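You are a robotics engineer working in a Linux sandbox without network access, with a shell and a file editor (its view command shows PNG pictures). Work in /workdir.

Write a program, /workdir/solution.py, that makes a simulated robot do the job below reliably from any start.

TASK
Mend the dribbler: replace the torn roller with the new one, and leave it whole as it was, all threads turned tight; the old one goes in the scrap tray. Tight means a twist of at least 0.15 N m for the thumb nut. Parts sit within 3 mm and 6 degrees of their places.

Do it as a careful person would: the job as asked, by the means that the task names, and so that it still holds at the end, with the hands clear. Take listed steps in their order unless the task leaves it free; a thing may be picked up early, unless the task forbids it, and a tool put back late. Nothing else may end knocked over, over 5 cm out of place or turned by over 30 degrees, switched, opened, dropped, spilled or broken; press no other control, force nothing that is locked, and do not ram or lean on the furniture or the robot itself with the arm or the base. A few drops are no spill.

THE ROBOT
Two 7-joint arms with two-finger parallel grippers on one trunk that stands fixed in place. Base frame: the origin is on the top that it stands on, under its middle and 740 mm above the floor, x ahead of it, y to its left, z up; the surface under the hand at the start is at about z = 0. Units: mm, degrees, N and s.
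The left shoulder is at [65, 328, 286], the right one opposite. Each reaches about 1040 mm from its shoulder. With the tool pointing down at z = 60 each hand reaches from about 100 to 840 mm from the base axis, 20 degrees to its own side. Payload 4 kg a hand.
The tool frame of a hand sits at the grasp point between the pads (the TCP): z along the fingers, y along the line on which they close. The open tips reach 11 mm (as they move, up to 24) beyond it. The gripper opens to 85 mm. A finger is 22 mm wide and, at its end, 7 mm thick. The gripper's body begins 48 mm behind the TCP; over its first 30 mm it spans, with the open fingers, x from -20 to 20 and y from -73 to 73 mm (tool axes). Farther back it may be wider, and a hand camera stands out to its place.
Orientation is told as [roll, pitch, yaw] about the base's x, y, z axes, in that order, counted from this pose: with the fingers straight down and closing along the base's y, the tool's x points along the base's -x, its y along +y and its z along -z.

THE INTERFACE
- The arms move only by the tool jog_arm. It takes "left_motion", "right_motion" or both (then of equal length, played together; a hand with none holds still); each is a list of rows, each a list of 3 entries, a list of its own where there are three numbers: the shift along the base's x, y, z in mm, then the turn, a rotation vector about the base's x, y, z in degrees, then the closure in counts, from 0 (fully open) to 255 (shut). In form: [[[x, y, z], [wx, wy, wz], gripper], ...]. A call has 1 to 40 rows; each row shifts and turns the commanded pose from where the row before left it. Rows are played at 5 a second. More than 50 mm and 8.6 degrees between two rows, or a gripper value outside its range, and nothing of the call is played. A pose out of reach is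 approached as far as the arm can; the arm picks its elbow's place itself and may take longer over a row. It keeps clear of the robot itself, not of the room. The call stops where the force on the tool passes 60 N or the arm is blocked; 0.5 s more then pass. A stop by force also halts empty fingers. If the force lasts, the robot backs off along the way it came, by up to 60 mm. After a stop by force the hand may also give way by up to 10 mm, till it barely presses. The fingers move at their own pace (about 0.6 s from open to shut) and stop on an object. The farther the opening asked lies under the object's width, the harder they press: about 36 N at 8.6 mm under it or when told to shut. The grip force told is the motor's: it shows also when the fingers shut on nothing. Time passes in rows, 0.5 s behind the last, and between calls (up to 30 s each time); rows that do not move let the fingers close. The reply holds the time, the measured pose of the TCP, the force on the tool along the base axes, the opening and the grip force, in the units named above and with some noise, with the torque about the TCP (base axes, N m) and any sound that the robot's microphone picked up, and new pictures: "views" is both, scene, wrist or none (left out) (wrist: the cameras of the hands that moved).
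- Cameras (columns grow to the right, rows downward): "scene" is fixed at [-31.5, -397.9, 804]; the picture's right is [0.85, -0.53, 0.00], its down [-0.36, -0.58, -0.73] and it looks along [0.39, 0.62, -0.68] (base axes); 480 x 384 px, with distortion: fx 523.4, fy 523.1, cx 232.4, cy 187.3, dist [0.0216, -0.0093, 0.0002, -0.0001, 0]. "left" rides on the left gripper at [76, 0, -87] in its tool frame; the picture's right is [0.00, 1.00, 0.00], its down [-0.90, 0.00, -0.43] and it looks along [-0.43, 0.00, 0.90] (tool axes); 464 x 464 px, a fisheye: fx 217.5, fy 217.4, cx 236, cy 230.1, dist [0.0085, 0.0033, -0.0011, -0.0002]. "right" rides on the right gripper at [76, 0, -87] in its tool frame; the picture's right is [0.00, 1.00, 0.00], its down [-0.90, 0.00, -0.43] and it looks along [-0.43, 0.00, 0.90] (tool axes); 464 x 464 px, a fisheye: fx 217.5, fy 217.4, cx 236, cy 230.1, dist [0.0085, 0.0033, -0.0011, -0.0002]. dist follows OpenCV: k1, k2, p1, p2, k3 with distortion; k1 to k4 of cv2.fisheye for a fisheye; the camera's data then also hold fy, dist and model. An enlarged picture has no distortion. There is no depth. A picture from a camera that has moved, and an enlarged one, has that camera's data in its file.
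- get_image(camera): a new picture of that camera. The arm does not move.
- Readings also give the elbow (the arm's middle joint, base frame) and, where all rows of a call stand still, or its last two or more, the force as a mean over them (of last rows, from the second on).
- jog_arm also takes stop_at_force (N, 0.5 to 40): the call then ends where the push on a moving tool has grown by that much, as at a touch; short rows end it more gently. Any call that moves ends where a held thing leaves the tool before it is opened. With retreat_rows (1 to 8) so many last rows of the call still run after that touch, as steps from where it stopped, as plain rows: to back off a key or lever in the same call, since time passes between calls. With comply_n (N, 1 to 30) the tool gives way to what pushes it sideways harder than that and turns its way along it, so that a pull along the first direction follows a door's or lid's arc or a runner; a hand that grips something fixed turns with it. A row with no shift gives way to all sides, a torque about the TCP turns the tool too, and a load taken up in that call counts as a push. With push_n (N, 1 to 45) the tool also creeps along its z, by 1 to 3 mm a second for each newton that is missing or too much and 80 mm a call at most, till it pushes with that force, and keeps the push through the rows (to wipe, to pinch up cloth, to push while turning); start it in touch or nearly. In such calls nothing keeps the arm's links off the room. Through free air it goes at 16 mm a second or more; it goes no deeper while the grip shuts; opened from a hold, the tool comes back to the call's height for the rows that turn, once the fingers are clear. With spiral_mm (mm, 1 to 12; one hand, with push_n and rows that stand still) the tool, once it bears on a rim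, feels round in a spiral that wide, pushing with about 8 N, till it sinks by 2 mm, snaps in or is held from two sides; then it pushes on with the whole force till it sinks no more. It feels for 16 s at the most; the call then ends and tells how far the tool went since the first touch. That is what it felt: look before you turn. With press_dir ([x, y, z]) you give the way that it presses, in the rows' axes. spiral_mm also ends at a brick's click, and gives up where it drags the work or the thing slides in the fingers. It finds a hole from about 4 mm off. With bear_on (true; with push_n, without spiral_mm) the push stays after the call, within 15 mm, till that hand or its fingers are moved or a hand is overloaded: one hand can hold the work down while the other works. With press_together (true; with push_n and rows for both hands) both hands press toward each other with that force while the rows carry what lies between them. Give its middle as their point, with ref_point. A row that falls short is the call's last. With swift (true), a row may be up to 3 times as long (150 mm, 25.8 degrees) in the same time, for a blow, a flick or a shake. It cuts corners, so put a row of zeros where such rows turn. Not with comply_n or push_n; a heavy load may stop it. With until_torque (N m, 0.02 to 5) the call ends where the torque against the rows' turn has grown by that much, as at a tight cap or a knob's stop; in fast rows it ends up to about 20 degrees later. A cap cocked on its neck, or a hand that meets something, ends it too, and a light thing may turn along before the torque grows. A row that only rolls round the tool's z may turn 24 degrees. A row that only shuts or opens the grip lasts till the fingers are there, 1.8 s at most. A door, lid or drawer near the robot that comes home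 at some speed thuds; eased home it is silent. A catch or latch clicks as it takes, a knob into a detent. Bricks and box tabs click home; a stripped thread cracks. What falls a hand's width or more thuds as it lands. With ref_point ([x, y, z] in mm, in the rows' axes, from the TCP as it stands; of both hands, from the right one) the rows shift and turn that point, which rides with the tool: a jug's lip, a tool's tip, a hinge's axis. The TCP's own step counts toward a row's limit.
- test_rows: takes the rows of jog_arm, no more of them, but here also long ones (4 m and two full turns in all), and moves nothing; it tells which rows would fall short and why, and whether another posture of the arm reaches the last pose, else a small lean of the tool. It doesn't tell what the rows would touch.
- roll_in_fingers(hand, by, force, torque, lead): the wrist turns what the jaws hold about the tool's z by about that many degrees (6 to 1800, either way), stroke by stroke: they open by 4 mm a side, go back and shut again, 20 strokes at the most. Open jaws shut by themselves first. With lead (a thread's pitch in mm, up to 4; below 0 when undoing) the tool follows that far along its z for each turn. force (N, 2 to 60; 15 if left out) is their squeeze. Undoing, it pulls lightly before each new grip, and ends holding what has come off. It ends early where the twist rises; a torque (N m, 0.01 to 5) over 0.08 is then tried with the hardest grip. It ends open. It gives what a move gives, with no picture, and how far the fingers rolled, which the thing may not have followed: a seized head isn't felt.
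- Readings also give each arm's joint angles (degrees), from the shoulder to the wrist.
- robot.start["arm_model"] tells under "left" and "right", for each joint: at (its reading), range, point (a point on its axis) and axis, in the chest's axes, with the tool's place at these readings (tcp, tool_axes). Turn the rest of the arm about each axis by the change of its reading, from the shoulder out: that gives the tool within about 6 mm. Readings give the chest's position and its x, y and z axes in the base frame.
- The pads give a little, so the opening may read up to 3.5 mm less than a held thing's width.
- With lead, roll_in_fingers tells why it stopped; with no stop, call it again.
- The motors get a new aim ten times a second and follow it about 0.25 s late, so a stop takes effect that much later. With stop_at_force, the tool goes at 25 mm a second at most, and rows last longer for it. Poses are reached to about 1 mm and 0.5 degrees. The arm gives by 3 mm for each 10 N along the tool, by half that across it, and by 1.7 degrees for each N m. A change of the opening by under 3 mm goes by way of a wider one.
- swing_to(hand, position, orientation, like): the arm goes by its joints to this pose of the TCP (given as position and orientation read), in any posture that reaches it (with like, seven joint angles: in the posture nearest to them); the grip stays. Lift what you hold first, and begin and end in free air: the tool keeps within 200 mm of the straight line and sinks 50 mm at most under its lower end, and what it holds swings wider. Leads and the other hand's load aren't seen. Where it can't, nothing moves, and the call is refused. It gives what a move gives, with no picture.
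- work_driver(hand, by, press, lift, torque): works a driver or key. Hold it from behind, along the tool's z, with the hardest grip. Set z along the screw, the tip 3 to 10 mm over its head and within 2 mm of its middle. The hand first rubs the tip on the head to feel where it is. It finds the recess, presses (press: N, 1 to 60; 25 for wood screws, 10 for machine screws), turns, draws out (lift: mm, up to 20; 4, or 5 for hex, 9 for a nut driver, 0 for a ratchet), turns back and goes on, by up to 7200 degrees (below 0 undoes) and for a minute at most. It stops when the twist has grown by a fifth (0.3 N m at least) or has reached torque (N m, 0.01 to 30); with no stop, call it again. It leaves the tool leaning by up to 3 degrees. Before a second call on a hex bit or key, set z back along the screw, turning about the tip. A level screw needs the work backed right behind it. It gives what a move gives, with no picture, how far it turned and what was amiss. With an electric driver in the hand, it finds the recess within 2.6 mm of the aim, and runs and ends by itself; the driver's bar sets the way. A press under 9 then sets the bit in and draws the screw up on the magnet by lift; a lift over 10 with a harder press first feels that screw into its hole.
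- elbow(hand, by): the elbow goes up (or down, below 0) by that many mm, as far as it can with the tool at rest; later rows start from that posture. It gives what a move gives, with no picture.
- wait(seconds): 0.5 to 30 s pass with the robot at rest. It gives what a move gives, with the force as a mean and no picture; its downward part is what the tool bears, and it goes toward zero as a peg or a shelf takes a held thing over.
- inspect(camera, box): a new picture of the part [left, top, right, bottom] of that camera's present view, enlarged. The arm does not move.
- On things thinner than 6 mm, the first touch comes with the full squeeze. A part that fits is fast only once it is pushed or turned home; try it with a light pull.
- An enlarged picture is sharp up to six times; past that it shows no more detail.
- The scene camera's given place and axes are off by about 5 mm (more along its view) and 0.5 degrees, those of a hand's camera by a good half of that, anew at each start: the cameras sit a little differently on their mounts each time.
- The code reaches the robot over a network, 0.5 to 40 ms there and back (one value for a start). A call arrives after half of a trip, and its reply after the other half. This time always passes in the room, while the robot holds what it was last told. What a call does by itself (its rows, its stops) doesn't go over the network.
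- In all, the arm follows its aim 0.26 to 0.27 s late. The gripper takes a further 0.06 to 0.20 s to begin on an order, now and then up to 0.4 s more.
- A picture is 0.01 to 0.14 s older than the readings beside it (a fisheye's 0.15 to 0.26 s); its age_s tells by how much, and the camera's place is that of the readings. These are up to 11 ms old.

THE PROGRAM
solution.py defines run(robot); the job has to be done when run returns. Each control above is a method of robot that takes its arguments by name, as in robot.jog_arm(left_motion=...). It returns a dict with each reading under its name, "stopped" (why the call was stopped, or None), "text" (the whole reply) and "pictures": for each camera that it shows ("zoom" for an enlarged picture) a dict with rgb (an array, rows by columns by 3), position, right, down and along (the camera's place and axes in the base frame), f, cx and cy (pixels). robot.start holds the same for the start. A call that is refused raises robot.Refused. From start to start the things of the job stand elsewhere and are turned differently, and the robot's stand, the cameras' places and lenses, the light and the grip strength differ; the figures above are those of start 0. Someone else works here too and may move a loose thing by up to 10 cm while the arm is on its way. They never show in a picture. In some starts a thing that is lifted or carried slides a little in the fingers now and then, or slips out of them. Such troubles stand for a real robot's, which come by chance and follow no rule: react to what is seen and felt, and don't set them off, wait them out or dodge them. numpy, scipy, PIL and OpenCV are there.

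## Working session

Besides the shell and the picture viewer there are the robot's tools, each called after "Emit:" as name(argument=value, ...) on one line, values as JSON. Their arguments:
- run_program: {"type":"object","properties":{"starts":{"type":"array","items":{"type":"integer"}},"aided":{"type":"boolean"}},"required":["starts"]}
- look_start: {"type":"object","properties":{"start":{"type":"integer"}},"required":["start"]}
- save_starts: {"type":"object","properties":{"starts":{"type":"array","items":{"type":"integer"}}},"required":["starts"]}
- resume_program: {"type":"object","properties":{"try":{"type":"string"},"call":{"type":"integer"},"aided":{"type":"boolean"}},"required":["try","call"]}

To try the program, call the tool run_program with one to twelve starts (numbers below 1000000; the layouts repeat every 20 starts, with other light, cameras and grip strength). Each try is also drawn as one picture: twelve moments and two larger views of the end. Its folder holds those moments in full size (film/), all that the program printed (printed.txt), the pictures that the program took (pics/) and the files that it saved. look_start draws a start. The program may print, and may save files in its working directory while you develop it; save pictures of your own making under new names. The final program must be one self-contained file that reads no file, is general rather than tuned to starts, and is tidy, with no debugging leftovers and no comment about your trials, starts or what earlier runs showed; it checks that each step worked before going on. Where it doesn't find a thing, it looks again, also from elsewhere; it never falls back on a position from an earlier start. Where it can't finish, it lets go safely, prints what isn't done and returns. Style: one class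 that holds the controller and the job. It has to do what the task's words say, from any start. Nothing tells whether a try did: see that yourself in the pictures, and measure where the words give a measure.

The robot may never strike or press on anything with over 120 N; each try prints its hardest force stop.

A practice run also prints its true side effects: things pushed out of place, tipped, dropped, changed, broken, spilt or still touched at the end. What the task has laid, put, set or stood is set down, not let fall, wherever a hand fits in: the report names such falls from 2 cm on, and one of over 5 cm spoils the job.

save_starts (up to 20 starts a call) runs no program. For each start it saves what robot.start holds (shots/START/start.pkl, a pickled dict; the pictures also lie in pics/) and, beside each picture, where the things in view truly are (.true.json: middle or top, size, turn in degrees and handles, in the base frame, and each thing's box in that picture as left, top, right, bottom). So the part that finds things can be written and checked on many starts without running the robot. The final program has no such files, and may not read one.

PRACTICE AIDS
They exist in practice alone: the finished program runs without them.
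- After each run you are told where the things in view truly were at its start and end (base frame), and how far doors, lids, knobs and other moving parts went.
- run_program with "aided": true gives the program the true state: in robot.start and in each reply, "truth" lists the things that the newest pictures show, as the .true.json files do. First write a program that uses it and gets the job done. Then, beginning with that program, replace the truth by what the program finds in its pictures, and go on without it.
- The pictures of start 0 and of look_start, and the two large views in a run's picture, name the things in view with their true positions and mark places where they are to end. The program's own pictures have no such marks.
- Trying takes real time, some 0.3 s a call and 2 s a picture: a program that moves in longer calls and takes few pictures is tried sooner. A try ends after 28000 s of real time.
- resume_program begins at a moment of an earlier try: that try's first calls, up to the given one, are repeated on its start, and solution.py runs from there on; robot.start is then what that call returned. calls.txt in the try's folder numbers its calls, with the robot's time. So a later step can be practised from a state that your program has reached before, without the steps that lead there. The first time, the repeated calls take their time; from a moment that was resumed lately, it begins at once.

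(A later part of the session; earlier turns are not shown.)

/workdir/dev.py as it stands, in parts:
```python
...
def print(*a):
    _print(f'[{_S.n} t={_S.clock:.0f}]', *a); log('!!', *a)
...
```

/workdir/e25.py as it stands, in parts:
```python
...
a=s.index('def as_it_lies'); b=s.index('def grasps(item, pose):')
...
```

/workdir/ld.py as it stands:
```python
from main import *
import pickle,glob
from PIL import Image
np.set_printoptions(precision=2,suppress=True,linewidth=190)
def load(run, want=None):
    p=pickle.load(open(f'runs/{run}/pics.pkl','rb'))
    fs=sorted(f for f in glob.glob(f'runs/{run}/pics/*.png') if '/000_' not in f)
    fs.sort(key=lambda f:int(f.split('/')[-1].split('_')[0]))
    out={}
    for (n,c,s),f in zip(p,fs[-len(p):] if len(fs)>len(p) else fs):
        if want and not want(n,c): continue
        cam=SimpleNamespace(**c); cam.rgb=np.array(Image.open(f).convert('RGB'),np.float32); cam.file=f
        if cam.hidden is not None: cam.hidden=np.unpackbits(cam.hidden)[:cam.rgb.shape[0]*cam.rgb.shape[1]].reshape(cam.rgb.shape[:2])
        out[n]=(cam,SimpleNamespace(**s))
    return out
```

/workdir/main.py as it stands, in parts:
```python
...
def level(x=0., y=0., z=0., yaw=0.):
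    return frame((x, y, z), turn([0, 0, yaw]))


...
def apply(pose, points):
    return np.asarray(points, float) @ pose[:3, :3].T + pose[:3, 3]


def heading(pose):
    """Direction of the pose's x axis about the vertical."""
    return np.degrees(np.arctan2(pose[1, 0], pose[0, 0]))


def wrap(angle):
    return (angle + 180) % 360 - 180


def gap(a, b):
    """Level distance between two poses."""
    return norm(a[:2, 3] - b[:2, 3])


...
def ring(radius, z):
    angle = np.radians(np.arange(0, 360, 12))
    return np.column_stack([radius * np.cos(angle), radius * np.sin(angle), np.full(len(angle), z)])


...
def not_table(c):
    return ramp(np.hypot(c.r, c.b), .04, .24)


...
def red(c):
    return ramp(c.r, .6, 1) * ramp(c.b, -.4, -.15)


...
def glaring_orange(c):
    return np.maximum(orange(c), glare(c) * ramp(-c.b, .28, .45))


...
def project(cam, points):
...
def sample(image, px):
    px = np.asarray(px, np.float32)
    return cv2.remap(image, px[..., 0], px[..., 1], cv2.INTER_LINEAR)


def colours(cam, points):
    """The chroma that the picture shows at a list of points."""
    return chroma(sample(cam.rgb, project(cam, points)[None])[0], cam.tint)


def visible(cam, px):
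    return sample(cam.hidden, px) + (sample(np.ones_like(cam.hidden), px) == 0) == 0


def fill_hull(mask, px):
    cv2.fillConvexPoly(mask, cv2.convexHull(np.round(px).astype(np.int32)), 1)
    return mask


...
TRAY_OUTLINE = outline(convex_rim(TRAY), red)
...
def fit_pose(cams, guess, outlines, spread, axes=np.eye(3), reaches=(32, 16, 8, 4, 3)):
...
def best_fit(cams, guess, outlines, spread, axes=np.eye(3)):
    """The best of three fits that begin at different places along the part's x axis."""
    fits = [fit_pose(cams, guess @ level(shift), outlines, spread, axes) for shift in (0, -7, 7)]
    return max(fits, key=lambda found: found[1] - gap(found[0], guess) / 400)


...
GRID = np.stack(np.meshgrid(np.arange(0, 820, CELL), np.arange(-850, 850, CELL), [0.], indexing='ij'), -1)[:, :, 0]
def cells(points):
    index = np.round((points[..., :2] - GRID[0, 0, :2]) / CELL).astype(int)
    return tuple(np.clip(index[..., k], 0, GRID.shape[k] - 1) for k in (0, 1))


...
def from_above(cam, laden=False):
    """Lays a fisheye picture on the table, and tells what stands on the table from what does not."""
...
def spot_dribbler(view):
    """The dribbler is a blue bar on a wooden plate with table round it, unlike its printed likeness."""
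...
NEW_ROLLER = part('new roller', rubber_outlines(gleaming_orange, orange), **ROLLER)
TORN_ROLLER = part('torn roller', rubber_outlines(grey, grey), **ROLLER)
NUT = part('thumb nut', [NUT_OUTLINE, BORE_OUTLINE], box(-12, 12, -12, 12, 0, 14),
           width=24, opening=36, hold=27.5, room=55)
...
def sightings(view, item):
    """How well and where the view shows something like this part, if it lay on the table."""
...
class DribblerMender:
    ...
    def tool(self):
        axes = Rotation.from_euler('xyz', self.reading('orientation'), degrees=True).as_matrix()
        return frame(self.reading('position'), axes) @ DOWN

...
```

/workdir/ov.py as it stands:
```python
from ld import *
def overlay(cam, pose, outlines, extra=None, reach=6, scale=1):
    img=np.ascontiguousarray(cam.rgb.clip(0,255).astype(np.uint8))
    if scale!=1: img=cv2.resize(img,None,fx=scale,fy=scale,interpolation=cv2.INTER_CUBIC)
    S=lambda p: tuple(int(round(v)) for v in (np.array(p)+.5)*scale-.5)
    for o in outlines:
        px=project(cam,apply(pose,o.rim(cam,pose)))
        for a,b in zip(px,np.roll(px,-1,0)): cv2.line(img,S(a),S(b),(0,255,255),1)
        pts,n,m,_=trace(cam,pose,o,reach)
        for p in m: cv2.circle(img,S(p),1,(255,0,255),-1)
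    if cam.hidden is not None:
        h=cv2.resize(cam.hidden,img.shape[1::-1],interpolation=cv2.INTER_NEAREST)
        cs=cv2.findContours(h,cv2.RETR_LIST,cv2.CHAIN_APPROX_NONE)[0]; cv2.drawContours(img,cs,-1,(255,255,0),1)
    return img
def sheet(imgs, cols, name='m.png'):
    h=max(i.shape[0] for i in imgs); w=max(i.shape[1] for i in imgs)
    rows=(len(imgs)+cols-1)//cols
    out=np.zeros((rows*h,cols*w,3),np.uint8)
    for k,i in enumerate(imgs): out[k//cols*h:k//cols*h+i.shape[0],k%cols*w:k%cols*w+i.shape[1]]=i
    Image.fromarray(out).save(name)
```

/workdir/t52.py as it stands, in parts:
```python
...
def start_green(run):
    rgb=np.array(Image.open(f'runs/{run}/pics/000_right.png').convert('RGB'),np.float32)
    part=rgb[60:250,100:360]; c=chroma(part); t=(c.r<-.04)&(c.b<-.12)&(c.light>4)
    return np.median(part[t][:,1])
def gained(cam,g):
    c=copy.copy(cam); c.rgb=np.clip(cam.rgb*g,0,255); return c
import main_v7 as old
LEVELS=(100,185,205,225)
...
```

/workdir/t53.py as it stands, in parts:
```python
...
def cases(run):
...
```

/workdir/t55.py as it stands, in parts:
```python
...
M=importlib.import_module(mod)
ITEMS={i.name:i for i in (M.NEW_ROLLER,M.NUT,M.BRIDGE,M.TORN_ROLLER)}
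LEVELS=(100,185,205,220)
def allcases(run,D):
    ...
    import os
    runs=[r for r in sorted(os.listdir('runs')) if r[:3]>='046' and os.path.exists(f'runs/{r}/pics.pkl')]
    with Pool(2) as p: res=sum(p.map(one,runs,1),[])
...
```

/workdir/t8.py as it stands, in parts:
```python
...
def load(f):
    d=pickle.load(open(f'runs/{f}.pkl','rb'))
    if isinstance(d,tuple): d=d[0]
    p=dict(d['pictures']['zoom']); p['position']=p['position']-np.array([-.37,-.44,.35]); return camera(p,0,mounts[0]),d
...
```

View /workdir/m.png

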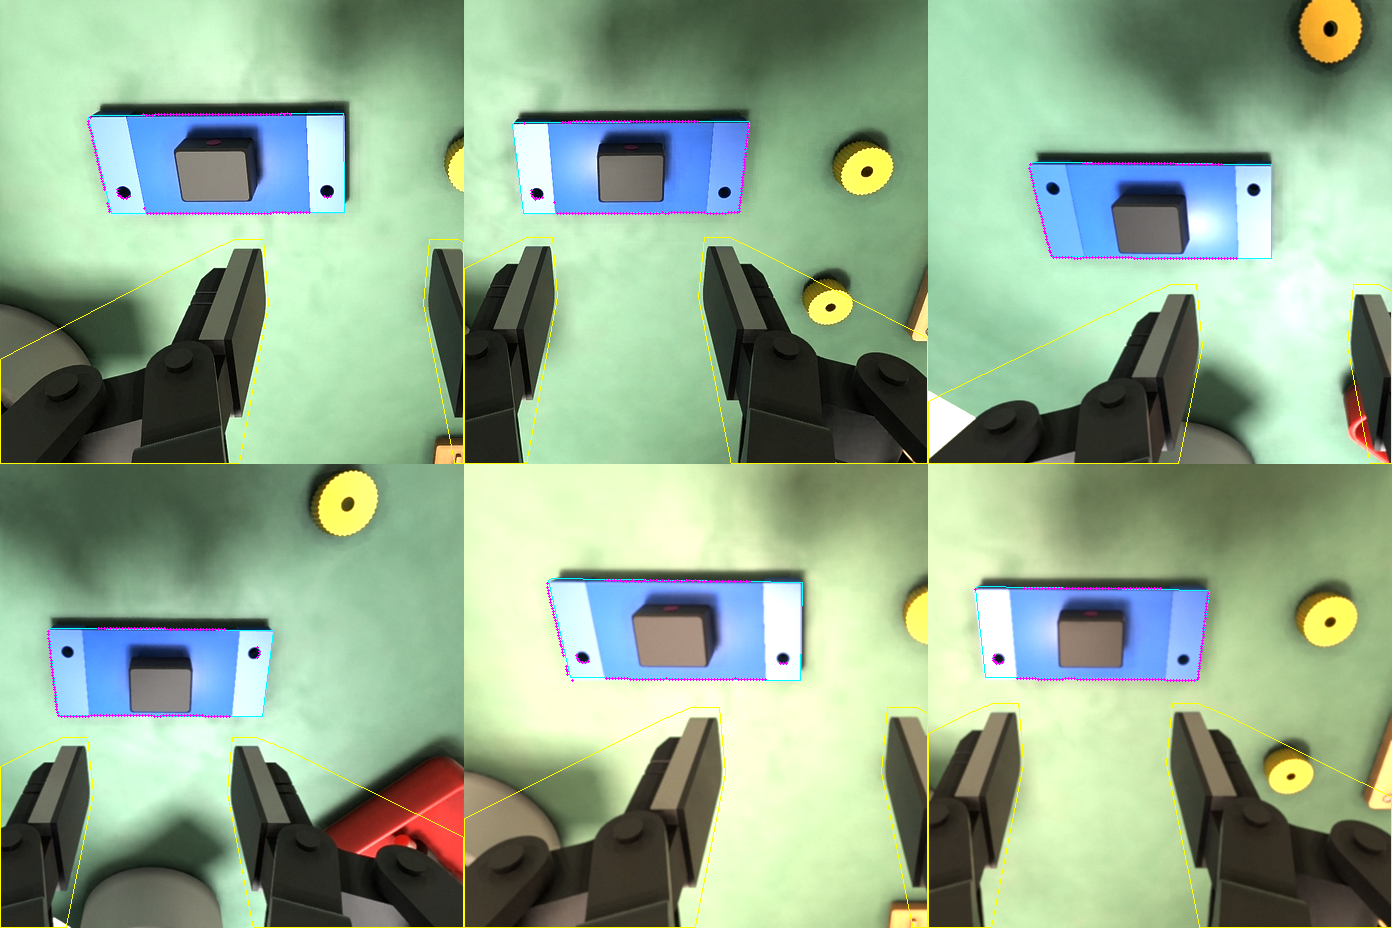

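```bash
cd /workdir && grep -A28 "#235 inspect" runs/046_start296/log.txt | grep -E "fit|= |TRUTH|>" | cut -c1-130 | head -30; cat > t58.py <<'EOF'
import sys; sys.argv=['','main']
from t55 import *
from ov import overlay, sheet
ims=[]
for run,n,L in (('046_start296',235,0),('046_start279',323,205)):
    D=load(run,lambda k,c:c['dist'] is None); g0=start_green(run)
    _,_,ins,ref=[c for c in allcases(run,D) if c[2][0]==n][0]
    print(np.random.default_rng(n).normal(size=6)*5)
    for k in ins: ims.append(overlay(gained(D[k][0],(L or g0)/g0),ref,M.NUT.outlines,reach=8))
sheet(ims,4)
EOF
python3 t58.py; sed -i 's/^LEVELS=.*/LEVELS=(100,205,220)/; s/import main_v7 as old/import main_v8 as old/; s/M.NUT,M.BRIDGE,M.TORN_ROLLER/M.NUT,M.BRIDGE/' t52.py; time OMP_NUM_THREADS=1 timeout 550 python3 t52.py
```

```text
         fit [-0.09  2.11  2.45 -0.05  0.03 -5.04] 1.0
         fit [ -7.01   2.12   2.32   0.05  -0.   -24.02] 1.0
         fit [  6.95   2.12   2.4    0.01   0.03 -19.27] 1.0
         fit [-0.01 -0.01  0.   -0.04  0.03 -0.22] 1.0
         fit [-0.09  0.    0.16  0.05 -0.18 -3.67] 0.74
      = [458.91  51.14   2.46] [  0.09  -0.06 174.75]
         TRUTH thumb nut [460.0, 120.0, 7.0] -78.0 0
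         TRUTH thumb nut [460.0, 51.0, 7.0] -84.0 0
     > plan_grasp thumb nut [458.91  51.14   2.46] [  0.09  -0.06 174.75] None
      = [458.92  51.16  29.96] [0. 0. 0.] 36 thumb nut
        fit [-0.39 -0.13 -0.   -0.    0.   -0.28] 1.0
     > take thumb nut [458.91  51.14   2.46] [  0.09  -0.06 174.75] [458.92  51.16  29.96] [0. 0. 0.]
   > measure_load
       fit [-0.37 -0.15  2.09 -0.   -0.49 -0.01] 0.92
       fit [ 0.74 -0.47  8.94 -0.02 17.8   0.12] 0.4
[13.99  5.51  8.3   0.77 -8.2  -8.64]
[ 3.34  8.01 11.16  4.34  4.79 -2.78]
new roller   0: 75/75 +34    100: 63/75 +6    205: 70/75 +34    220: 70/75 +33   
thumb nut    0: 432/432 +0    100: 369/432 +1    205: 418/432 +107    220: 404/432 +149   
bridge       0: 140/140 +0    100: 140/140 +0    205: 140/140 +0    220: 140/140 +0   
drib         0: 80/80 +3    100: 80/80 +0    205: 80/80 +3    220: 80/80 +3   
tray         0: 139/139 +0    100: 139/139 +0    205: 139/139 +0    220: 139/139 +0   
leaf         0: 138/138 +0    100: 138/138 +3    205: 138/138 +0    220: 138/138 +0   
real	0m41.504s
user	1m13.834s
sys	0m5.105s
```

View /workdir/m.png

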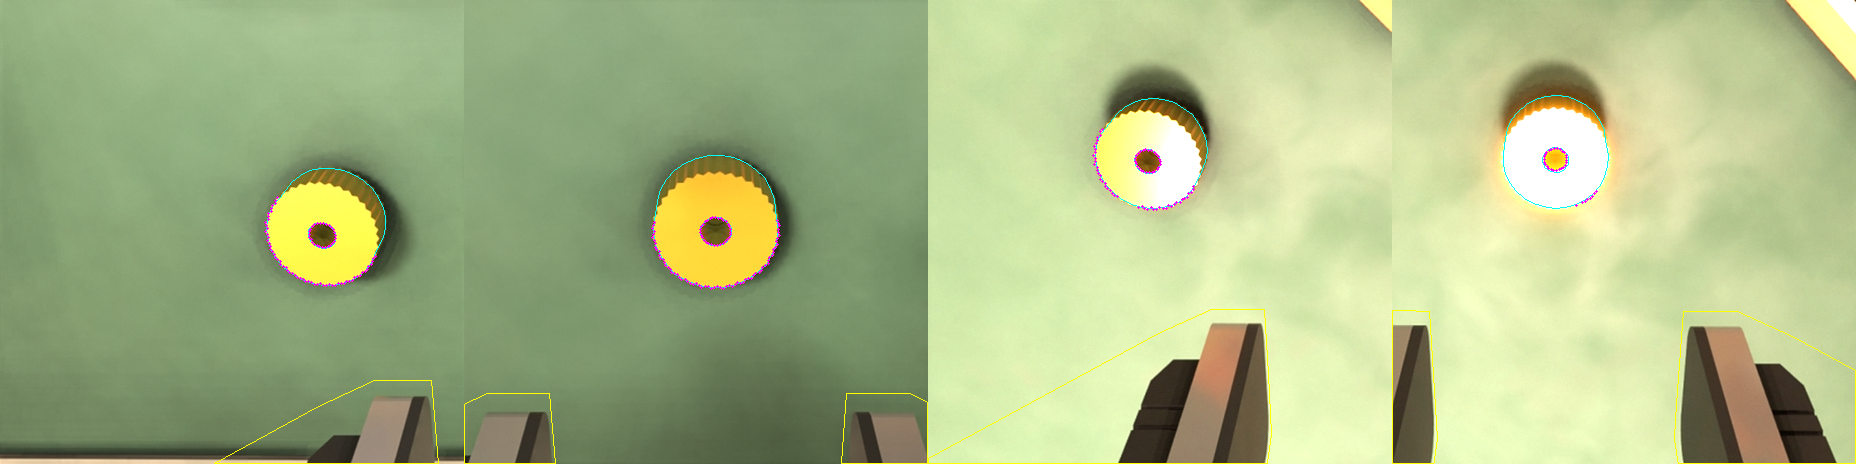

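```bash
cd /workdir && cat > t59.py <<'EOF'
from t52 import *
import os
from ov import sheet
T=collections.Counter(); ims=[]
for run in [r for r in sorted(os.listdir('runs')) if r[:3]>='046' and os.path.exists(f'runs/{r}/pics.pkl')]:
    D=load(run,lambda n,c:c['dist'] is not None); g0=start_green(run)
    for n,(cam,s) in D.items():
        if s.dribbler is None or s.load: continue
        t=[t for t in s.truth if t['name']=='new roller']; b=[t for t in s.truth if 'bridge' in t['name']]
        for L in (0,205):
            v=from_above(gained(cam,(L or g0)/g0)); ps=[p for _,p in sightings(v,NEW_ROLLER)]
            d=spot_dribbler(v)
            if d is not None and (gap(d,s.dribbler)>15 or abs(wrap(heading(d)-heading(s.dribbler)))>15): print('false dribbler',run,n,L,d[:2,3])
            false=[p[:2,3].round() for p in ps if not t or gap(p,level(*t[0]['centre']))>25]
            if false: print('false',run[9:],n,L,false,t and t[0]['centre'])
            if t and t[0]['centre'][2]<25 and v.seen[cells(np.array(t[0]['centre']))] and gap(s.tool,s.dribbler)<130:
                e=min([gap(p,level(*t[0]['centre'])) for p in ps]+[99]); T[L,e<25]+=1
                if e>=25:
                    print('miss',run[9:],n,L); i,j=cells(np.array(t[0]['centre'])); crop=lambda a: a[i-50:i+50,j-50:j+50]
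                    ims+=[cv2.resize(x,None,fx=2.5,fy=2.5) for x in (crop(sample(v.cam.rgb,project(cam,GRID))).astype(np.uint8),np.repeat((crop(glaring_orange(v.c))*255).astype(np.uint8)[...,None],3,2))]
print(T)
if ims: sheet(ims[:24],6)
EOF
python3 t59.py
```

```text
miss 219 7 205
miss 219 28 205
miss 279 6 205
miss 279 26 205
miss 279 71 205
Counter({(0, np.True_): 90, (205, np.True_): 85, (205, False): 5})
```

View /workdir/m.png

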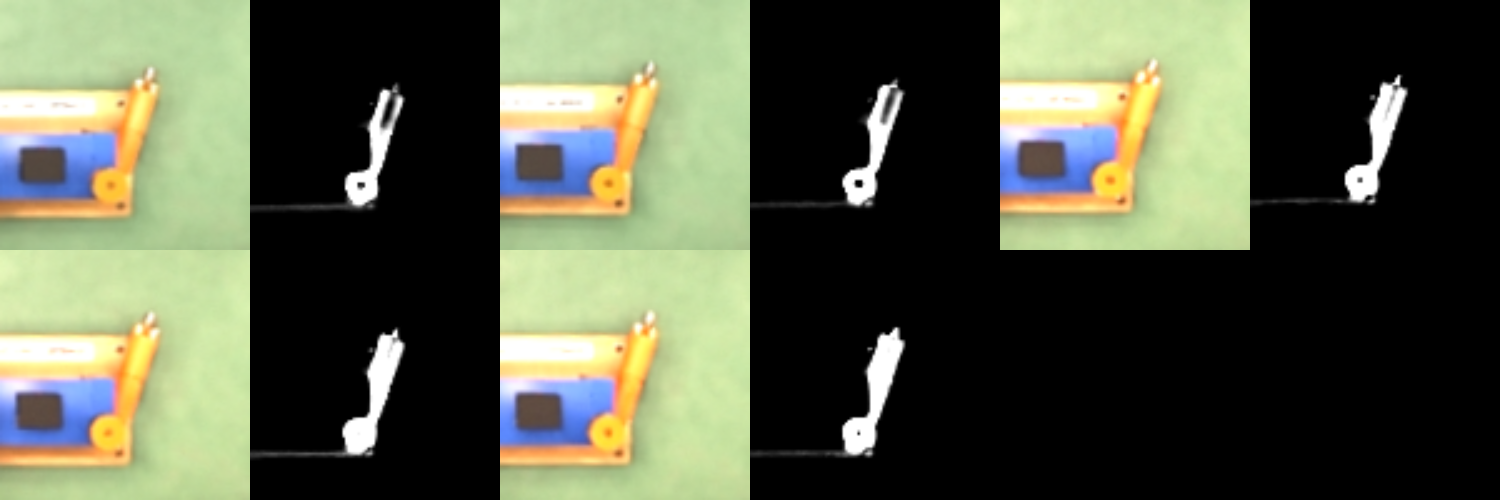

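```bash
cd /workdir && cat > t60.py <<'EOF'
import sys; sys.argv=['','main']
from t55 import *
import os
R=collections.defaultdict(list)
for run in [r for r in sorted(os.listdir('runs')) if r[:3]>='046' and os.path.exists(f'runs/{r}/pics.pkl')]:
    D=load(run); g0=start_green(run); L=open(f'runs/{run}/log.txt').read().split('\n'); C=cases(run); used={n for c in C for n in c[2]}
    ns=sorted(D); locs={c[2][1]:c for c in C if c[0]=='loc'}
    for a,n in zip(ns,ns[1:]):
        cam0,s=D[n]
        tray=[t for t in s.truth if t['name']=='scrap tray']; tray=tray and level(*tray[0]['centre'][:2],0,tray[0]['yaw'])
        for lv in (0,185,205,220):
            cam=gained(cam0,(lv or g0)/g0)
            if cam.dist is not None:
                b=[t for t in s.truth if 'bridge' in t['name']]; nuts=[level(*t['centre']) for t in s.truth if 'nut' in t['name']]
                if n>200 and b and b[0]['centre'][2]>50 and not s.load:
                    v=from_above(cam); f=[p for _,p in sightings(v,NUT) if gap(p,s.dribbler)<200 and min(gap(p,q) for q in nuts)>35]
                    R['false nuts',lv].append((len(f),run[9:],n))
                continue
            if n in used: continue
            if s.load in ('thumb nut','bridge') and s.tool[2,2]<-.85:
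                item=ITEMS[s.load]; cam.hidden=cam.hidden.copy(); fill_hull(cam.hidden,project(cam,apply(s.tool@s.held,item.bounds*1.1)))
                ground=np.vstack([ring(sh*item.room,0) for sh in (.3,.5)])+s.tool[:3,3]*[1,1,0]; shown=ground[visible(cam,project(cam,ground)[None])[0]]
                if len(shown): R['ground',lv].append((not_table(colours(cam,shown)).mean(),run[9:],n))
            elif s.load=='torn roller':
                cam.hidden=cam.hidden.copy()
                p,q=best_fit([cam],s.tool@s.held,TORN_ROLLER.outlines,[3,.4,3,.1,3,.4],s.tool[:3,:3]); R['-held torn',lv].append((-q,run[9:],n))
                fill_hull(cam.hidden,project(cam,apply(s.tool@s.held,TORN_ROLLER.bounds*1.1)))
                R['-tray fit',lv].append((-fit_pose([cam],tray,[TRAY_OUTLINE],[10,10,.01,.01,.01,8])[1],run[9:],n))
            elif a in locs and not s.load:
                _,name,_,ref=locs[a]
                if [t for t in s.truth if name in t['name']]!=[t for t in D[a][1].truth if name in t['name']] or ref[2,2]<.9: continue
                p,q=fit_pose([cam],ref,ITEMS[name].outlines,[4,4,.01,.01,.01,3]); R['-still q '+name,lv].append((-q,run[9:],n)); R['still gap '+name,lv].append((gap(p,ref),run[9:],n))
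            elif len(tray) and gap(tray,s.tool)<20:
                R['tray red',lv].append((red(colours(cam,apply(tray,[[x,y,12] for x in range(-30,31,4) for y in range(-38,39,2)]))).mean(),run[9:],n))
for k in sorted(R): print(k,len(R[k]),[(round(float(v),2),r,n) for v,r,n in sorted(R[k])[::-1][:4]])
EOF
python3 t60.py
```

```text
('-held torn', 0) 12 [(-0.72, '231', 151), (-0.72, '269', 153), (-0.76, '40', 180), (-0.76, '42', 165)]
('-held torn', 185) 12 [(-0.61, '40', 180), (-0.7, '231', 151), (-0.72, '269', 153), (-0.75, '42', 165)]
('-held torn', 205) 12 [(-0.61, '40', 180), (-0.7, '231', 151), (-0.71, '269', 153), (-0.75, '230', 151)]
('-held torn', 220) 12 [(-0.62, '40', 180), (-0.67, '231', 151), (-0.71, '269', 153), (-0.72, '230', 151)]
('-still q bridge', 0) 25 [(-0.84, '277', 244), (-0.84, '231', 206), (-0.84, '42', 248), (-0.85, '283', 320)]
('-still q bridge', 185) 25 [(-0.8, '230', 208), (-0.8, '231', 206), (-0.84, '42', 248), (-0.84, '277', 244)]
('-still q bridge', 205) 25 [(-0.67, '231', 206), (-0.78, '269', 209), (-0.8, '230', 208), (-0.81, '277', 244)]
('-still q bridge', 220) 25 [(-0.67, '231', 206), (-0.7, '269', 209), (-0.72, '271', 208), (-0.79, '277', 244)]
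('-still q new roller', 0) 17 [(-0.79, '283', 242), (-0.8, '279', 171), (-0.84, '219', 178), (-0.85, '269', 175)]
('-still q new roller', 185) 17 [(-0.79, '283', 242), (-0.81, '279', 171), (-0.83, '219', 178), (-0.85, '269', 175)]
('-still q new roller', 205) 17 [(-0.77, '283', 242), (-0.81, '279', 171), (-0.83, '219', 178), (-0.84, '269', 175)]
('-still q new roller', 220) 17 [(-0.78, '283', 242), (-0.8, '279', 171), (-0.82, '219', 178), (-0.84, '296', 177)]
('-still q thumb nut', 0) 29 [(-0.0, '40', 364), (-0.0, '230', 333), (-0.87, '279', 311), (-0.87, '277', 277)]
('-still q thumb nut', 185) 29 [(-0.0, '40', 364), (-0.0, '230', 333), (-0.43, '279', 331), (-0.85, '279', 311)]
('-still q thumb nut', 205) 29 [(-0.0, '40', 364), (-0.0, '230', 333), (-0.75, '279', 331), (-0.83, '283', 426)]
('-still q thumb nut', 220) 29 [(-0.0, '40', 364), (-0.0, '230', 333), (-0.7, '279', 331), (-0.83, '283', 426)]
('-tray fit', 0) 12 [(-0.88, '231', 151), (-0.89, '283', 155), (-0.89, '219', 156), (-0.89, '230', 151)]
('-tray fit', 185) 12 [(-0.69, '231', 151), (-0.88, '283', 155), (-0.89, '219', 156), (-0.89, '279', 149)]
('-tray fit', 205) 12 [(-0.62, '231', 151), (-0.77, '271', 151), (-0.78, '279', 149), (-0.82, '277', 151)]
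('-tray fit', 220) 12 [(-0.62, '231', 151), (-0.66, '271', 151), (-0.73, '279', 149), (-0.78, '277', 151)]
('false nuts', 0) 36 [(0.0, '48', 416), (0.0, '48', 323), (0.0, '42', 345), (0.0, '42', 268)]
('false nuts', 185) 36 [(1.0, '231', 296), (0.0, '48', 416), (0.0, '48', 323), (0.0, '42', 345)]
('false nuts', 205) 36 [(2.0, '231', 225), (1.0, '40', 379), (1.0, '40', 333), (1.0, '296', 305)]
('false nuts', 220) 36 [(2.0, '279', 223), (1.0, '40', 379), (1.0, '40', 253), (1.0, '296', 230)]
('ground', 0) 35 [(0.18, '231', 137), (0.14, '40', 166), (0.1, '296', 135), (0.1, '271', 137)]
('ground', 185) 35 [(0.2, '231', 137), (0.2, '40', 166), (0.1, '271', 137), (0.1, '296', 135)]
('ground', 205) 35 [(0.33, '231', 137), (0.21, '40', 166), (0.11, '271', 137), (0.1, '296', 135)]
('ground', 220) 35 [(0.56, '231', 137), (0.22, '40', 166), (0.11, '42', 121), (0.11, '271', 137)]
('still gap bridge', 0) 25 [(0.73, '277', 244), (0.67, '48', 304), (0.59, '40', 159), (0.56, '42', 248)]
('still gap bridge', 185) 25 [(0.73, '277', 244), (0.66, '48', 304), (0.59, '40', 159), (0.56, '42', 248)]
('still gap bridge', 205) 25 [(0.73, '277', 244), (0.68, '48', 304), (0.58, '40', 159), (0.58, '42', 248)]
('still gap bridge', 220) 25 [(0.73, '277', 244), (0.69, '48', 304), (0.6, '42', 248), (0.58, '40', 159)]
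('still gap new roller', 0) 17 [(3.09, '283', 242), (2.03, '277', 177), (1.14, '269', 175), (1.11, '283', 177)]
('still gap new roller', 185) 17 [(3.07, '283', 242), (2.05, '277', 177), (1.16, '269', 175), (1.09, '283', 177)]
('still gap new roller', 205) 17 [(3.06, '283', 242), (2.04, '277', 177), (1.16, '269', 175), (1.15, '283', 177)]
('still gap new roller', 220) 17 [(3.05, '283', 242), (2.03, '277', 177), (1.18, '283', 177), (1.16, '269', 175)]
('still gap thumb nut', 0) 29 [(0.46, '42', 360), (0.43, '277', 349), (0.42, '296', 243), (0.34, '230', 311)]
('still gap thumb nut', 185) 29 [(0.45, '42', 360), (0.43, '277', 349), (0.42, '296', 243), (0.33, '296', 318)]
('still gap thumb nut', 205) 29 [(0.45, '42', 360), (0.42, '277', 349), (0.41, '296', 243), (0.32, '230', 311)]
('still gap thumb nut', 220) 29 [(0.46, '42', 360), (0.4, '296', 243), (0.4, '277', 349), (0.32, '279', 331)]
('tray red', 0) 12 [(0.71, '231', 157), (0.71, '277', 157), (0.71, '271', 157), (0.69, '42', 171)]
('tray red', 185) 12 [(0.71, '271', 157), (0.71, '277', 157), (0.7, '40', 186), (0.7, '231', 157)]
('tray red', 205) 12 [(0.71, '277', 157), (0.71, '271', 157), (0.69, '42', 171), (0.68, '40', 186)]
('tray red', 220) 12 [(0.7, '277', 157), (0.7, '271', 157), (0.69, '42', 171), (0.66, '283', 161)]
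```

```bash
cd /workdir && ls | head -100 && wc -l main.py solution.py && awk 'length>120' main.py | wc -l && diff main.py main_v8.py | head -200
```

```text
R.pkl
bad.pkl
base.py
build.sh
chk.py
dev.py
e1.py
e10.py
e11.py
e12.py
e13.py
e14.py
e15.py
e16.py
e17.py
e18.py
e19.py
e2.py
e20.py
e21.py
e22.py
e23.py
e24.py
e25.py
e26.py
e27.py
e28.py
e29.py
e3.py
e30.py
e31.py
e32.py
e33.py
e4.py
e5.py
e6.py
e7.py
e8.py
e9.py
ed.py
ld.py
lg.sh
lh.sh
m.png
m2.png
main.py
main_v1.py
main_v2.py
main_v3.py
main_v4.py
main_v5.py
main_v6.py
main_v7.py
main_v8.py
mk1.py
mk2.py
mont.py
mounts.pkl
o.pkl
o.txt
ov.py
pics
runs
shots
solution.py
st1.py
start0
t1.py
t10.py
t11.py
t12.py
t13.py
t14.py
t15.py
t16.py
t17.py
t18.py
t19.py
t2.py
t20.py
t21.py
t22.py
t23.py
t24.py
t25.py
t26.py
t27.py
t28.py
t29.py
t3.py
t30.py
t31.py
t32.py
t33.py
t34.py
t35.py
t36.py
t37.py
t38.py
t39.py
  1593 main.py
  1567 solution.py
  3160 total
0
183,187d182
< def glare(c):
<     """How far a warm colour is too bright for the camera, so that it shows less red than it has."""
<     return ramp(c.light, 5.5, 5.55) * ramp(c.r, .02, .07)
< 
< 
189c184
<     return np.maximum(ramp(c.r, .05, .32), glare(c))
---
>     return ramp(c.r, .05, .32)
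193c188
<     return (warm(c) > .55) & (c.r < .65) & (c.b > -.4) & (c.b < .1 * glare(c))
---
>     return (c.r > .2) & (c.r < .65) & (c.b > -.4) & (c.b < 0)
212,215d206
< def glaring_orange(c):
<     return np.maximum(orange(c), glare(c) * ramp(-c.b, .28, .45))
< 
< 
217c208
<     return glaring_orange(c) + .55 * warm(c) * ramp(c.light, 3.9, 4.6)
---
>     return orange(c) + .55 * warm(c) * ramp(c.light, 3.9, 4.6)
234,235c225,226
< def gleaming_black(c):
<     return np.maximum(grey(c), ramp(c.light, 4.9, 4.6) * ramp(c.r, -.05, .1) * ramp(c.b - c.r, .5, .3))
---
> def black(c):
>     return ramp(c.light, 4.9, 4.6) * ramp(c.r, -.05, .1) * ramp(c.b - c.r, .5, .3)
418,424d408
< def facing_side(cam, roller, places):
<     """For each of these places along a roller, points across the side that faces the camera."""
<     eye = apply(inv(roller), cam.pose[:3, 3])
<     angle = np.arctan2(eye[2], eye[1]) + np.linspace(-1, 1, 15)
<     return apply(roller, [[[x, 8.5 * np.cos(a), 8.5 * np.sin(a)] for a in angle] for x in places])
< 
< 
427,429c411,415
<     beyond = np.arange(9)
<     ahead, behind = (colours(cam, np.vstack(facing_side(cam, roller, places)))
<                      for places in (RUBBER[1] + beyond, RUBBER[0] - beyond))
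---
>     eye = apply(inv(roller), cam.pose[:3, 3])
>     angle = np.arctan2(eye[2], eye[1]) + np.linspace(-1, 1, 15)
>     band = np.array([[s, 8.5 * np.cos(a), 8.5 * np.sin(a)] for s in range(-6, 15) for a in angle])
>     ahead = colours(cam, apply(roller, band + [RUBBER[1], 0, 0]))
>     behind = colours(cam, apply(roller, band * [-1, 1, 1] + [RUBBER[0], 0, 0]))
433,443d418
< def slid_to_ends(cams, roller):
<     """The roller's pose, slid along its axis till the colour is even up to the rubber's ends and changes there."""
<     shifts = np.arange(-15, 15.1, .5)
<     merit = -abs(shifts)
<     for cam, (end, outward) in product(cams, zip(RUBBER, (-1, 1))):
<         px = [project(cam, facing_side(cam, roller, end + shifts + outward * beyond)) for beyond in (-7, -4, -1, 1)]
<         steps = np.minimum(norm(np.diff([sample(cam.rgb, p) for p in px], axis=0), axis=-1), 50)
<         merit += np.sum((steps[2] - steps[:2].max(0)) * visible(cam, px[0]) * visible(cam, px[-1]), 1)
<     return roller @ level(shifts[merit.argmax()])
< 
< 
458c433
<         agreement.append(np.where((eye[2] < 9) & (abs(crossing) < 23), blue(c), gleaming_black(c)))
---
>         agreement.append(np.where((eye[2] < 9) & (abs(crossing) < 23), blue(c), black(c)))
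611,612c586
<         return [(1, p @ level(-np.mean(RUBBER))) for colour in (orange, glaring_orange)
<                 for p in patches(view, colour(c) > .5, 9, (48, 95), (9, 30))]
---
>         return [(1, p @ level(-np.mean(RUBBER))) for p in patches(view, orange(c) > .5, 9, (48, 95), (9, 30))]
645,646d618
<         pose, quality = fit_pose(cams, pose, item.outlines[:1], spread, reaches=(20, 12, 6, 3))
<         pose = slid_to_ends(cams, unrolled(pose, UP))
648a621,622
>         pose, quality = fit_pose(cams, pose, item.outlines[:2], spread, reaches=(20, 12, 6, 3))
>         pose = unrolled(pose, UP)
```

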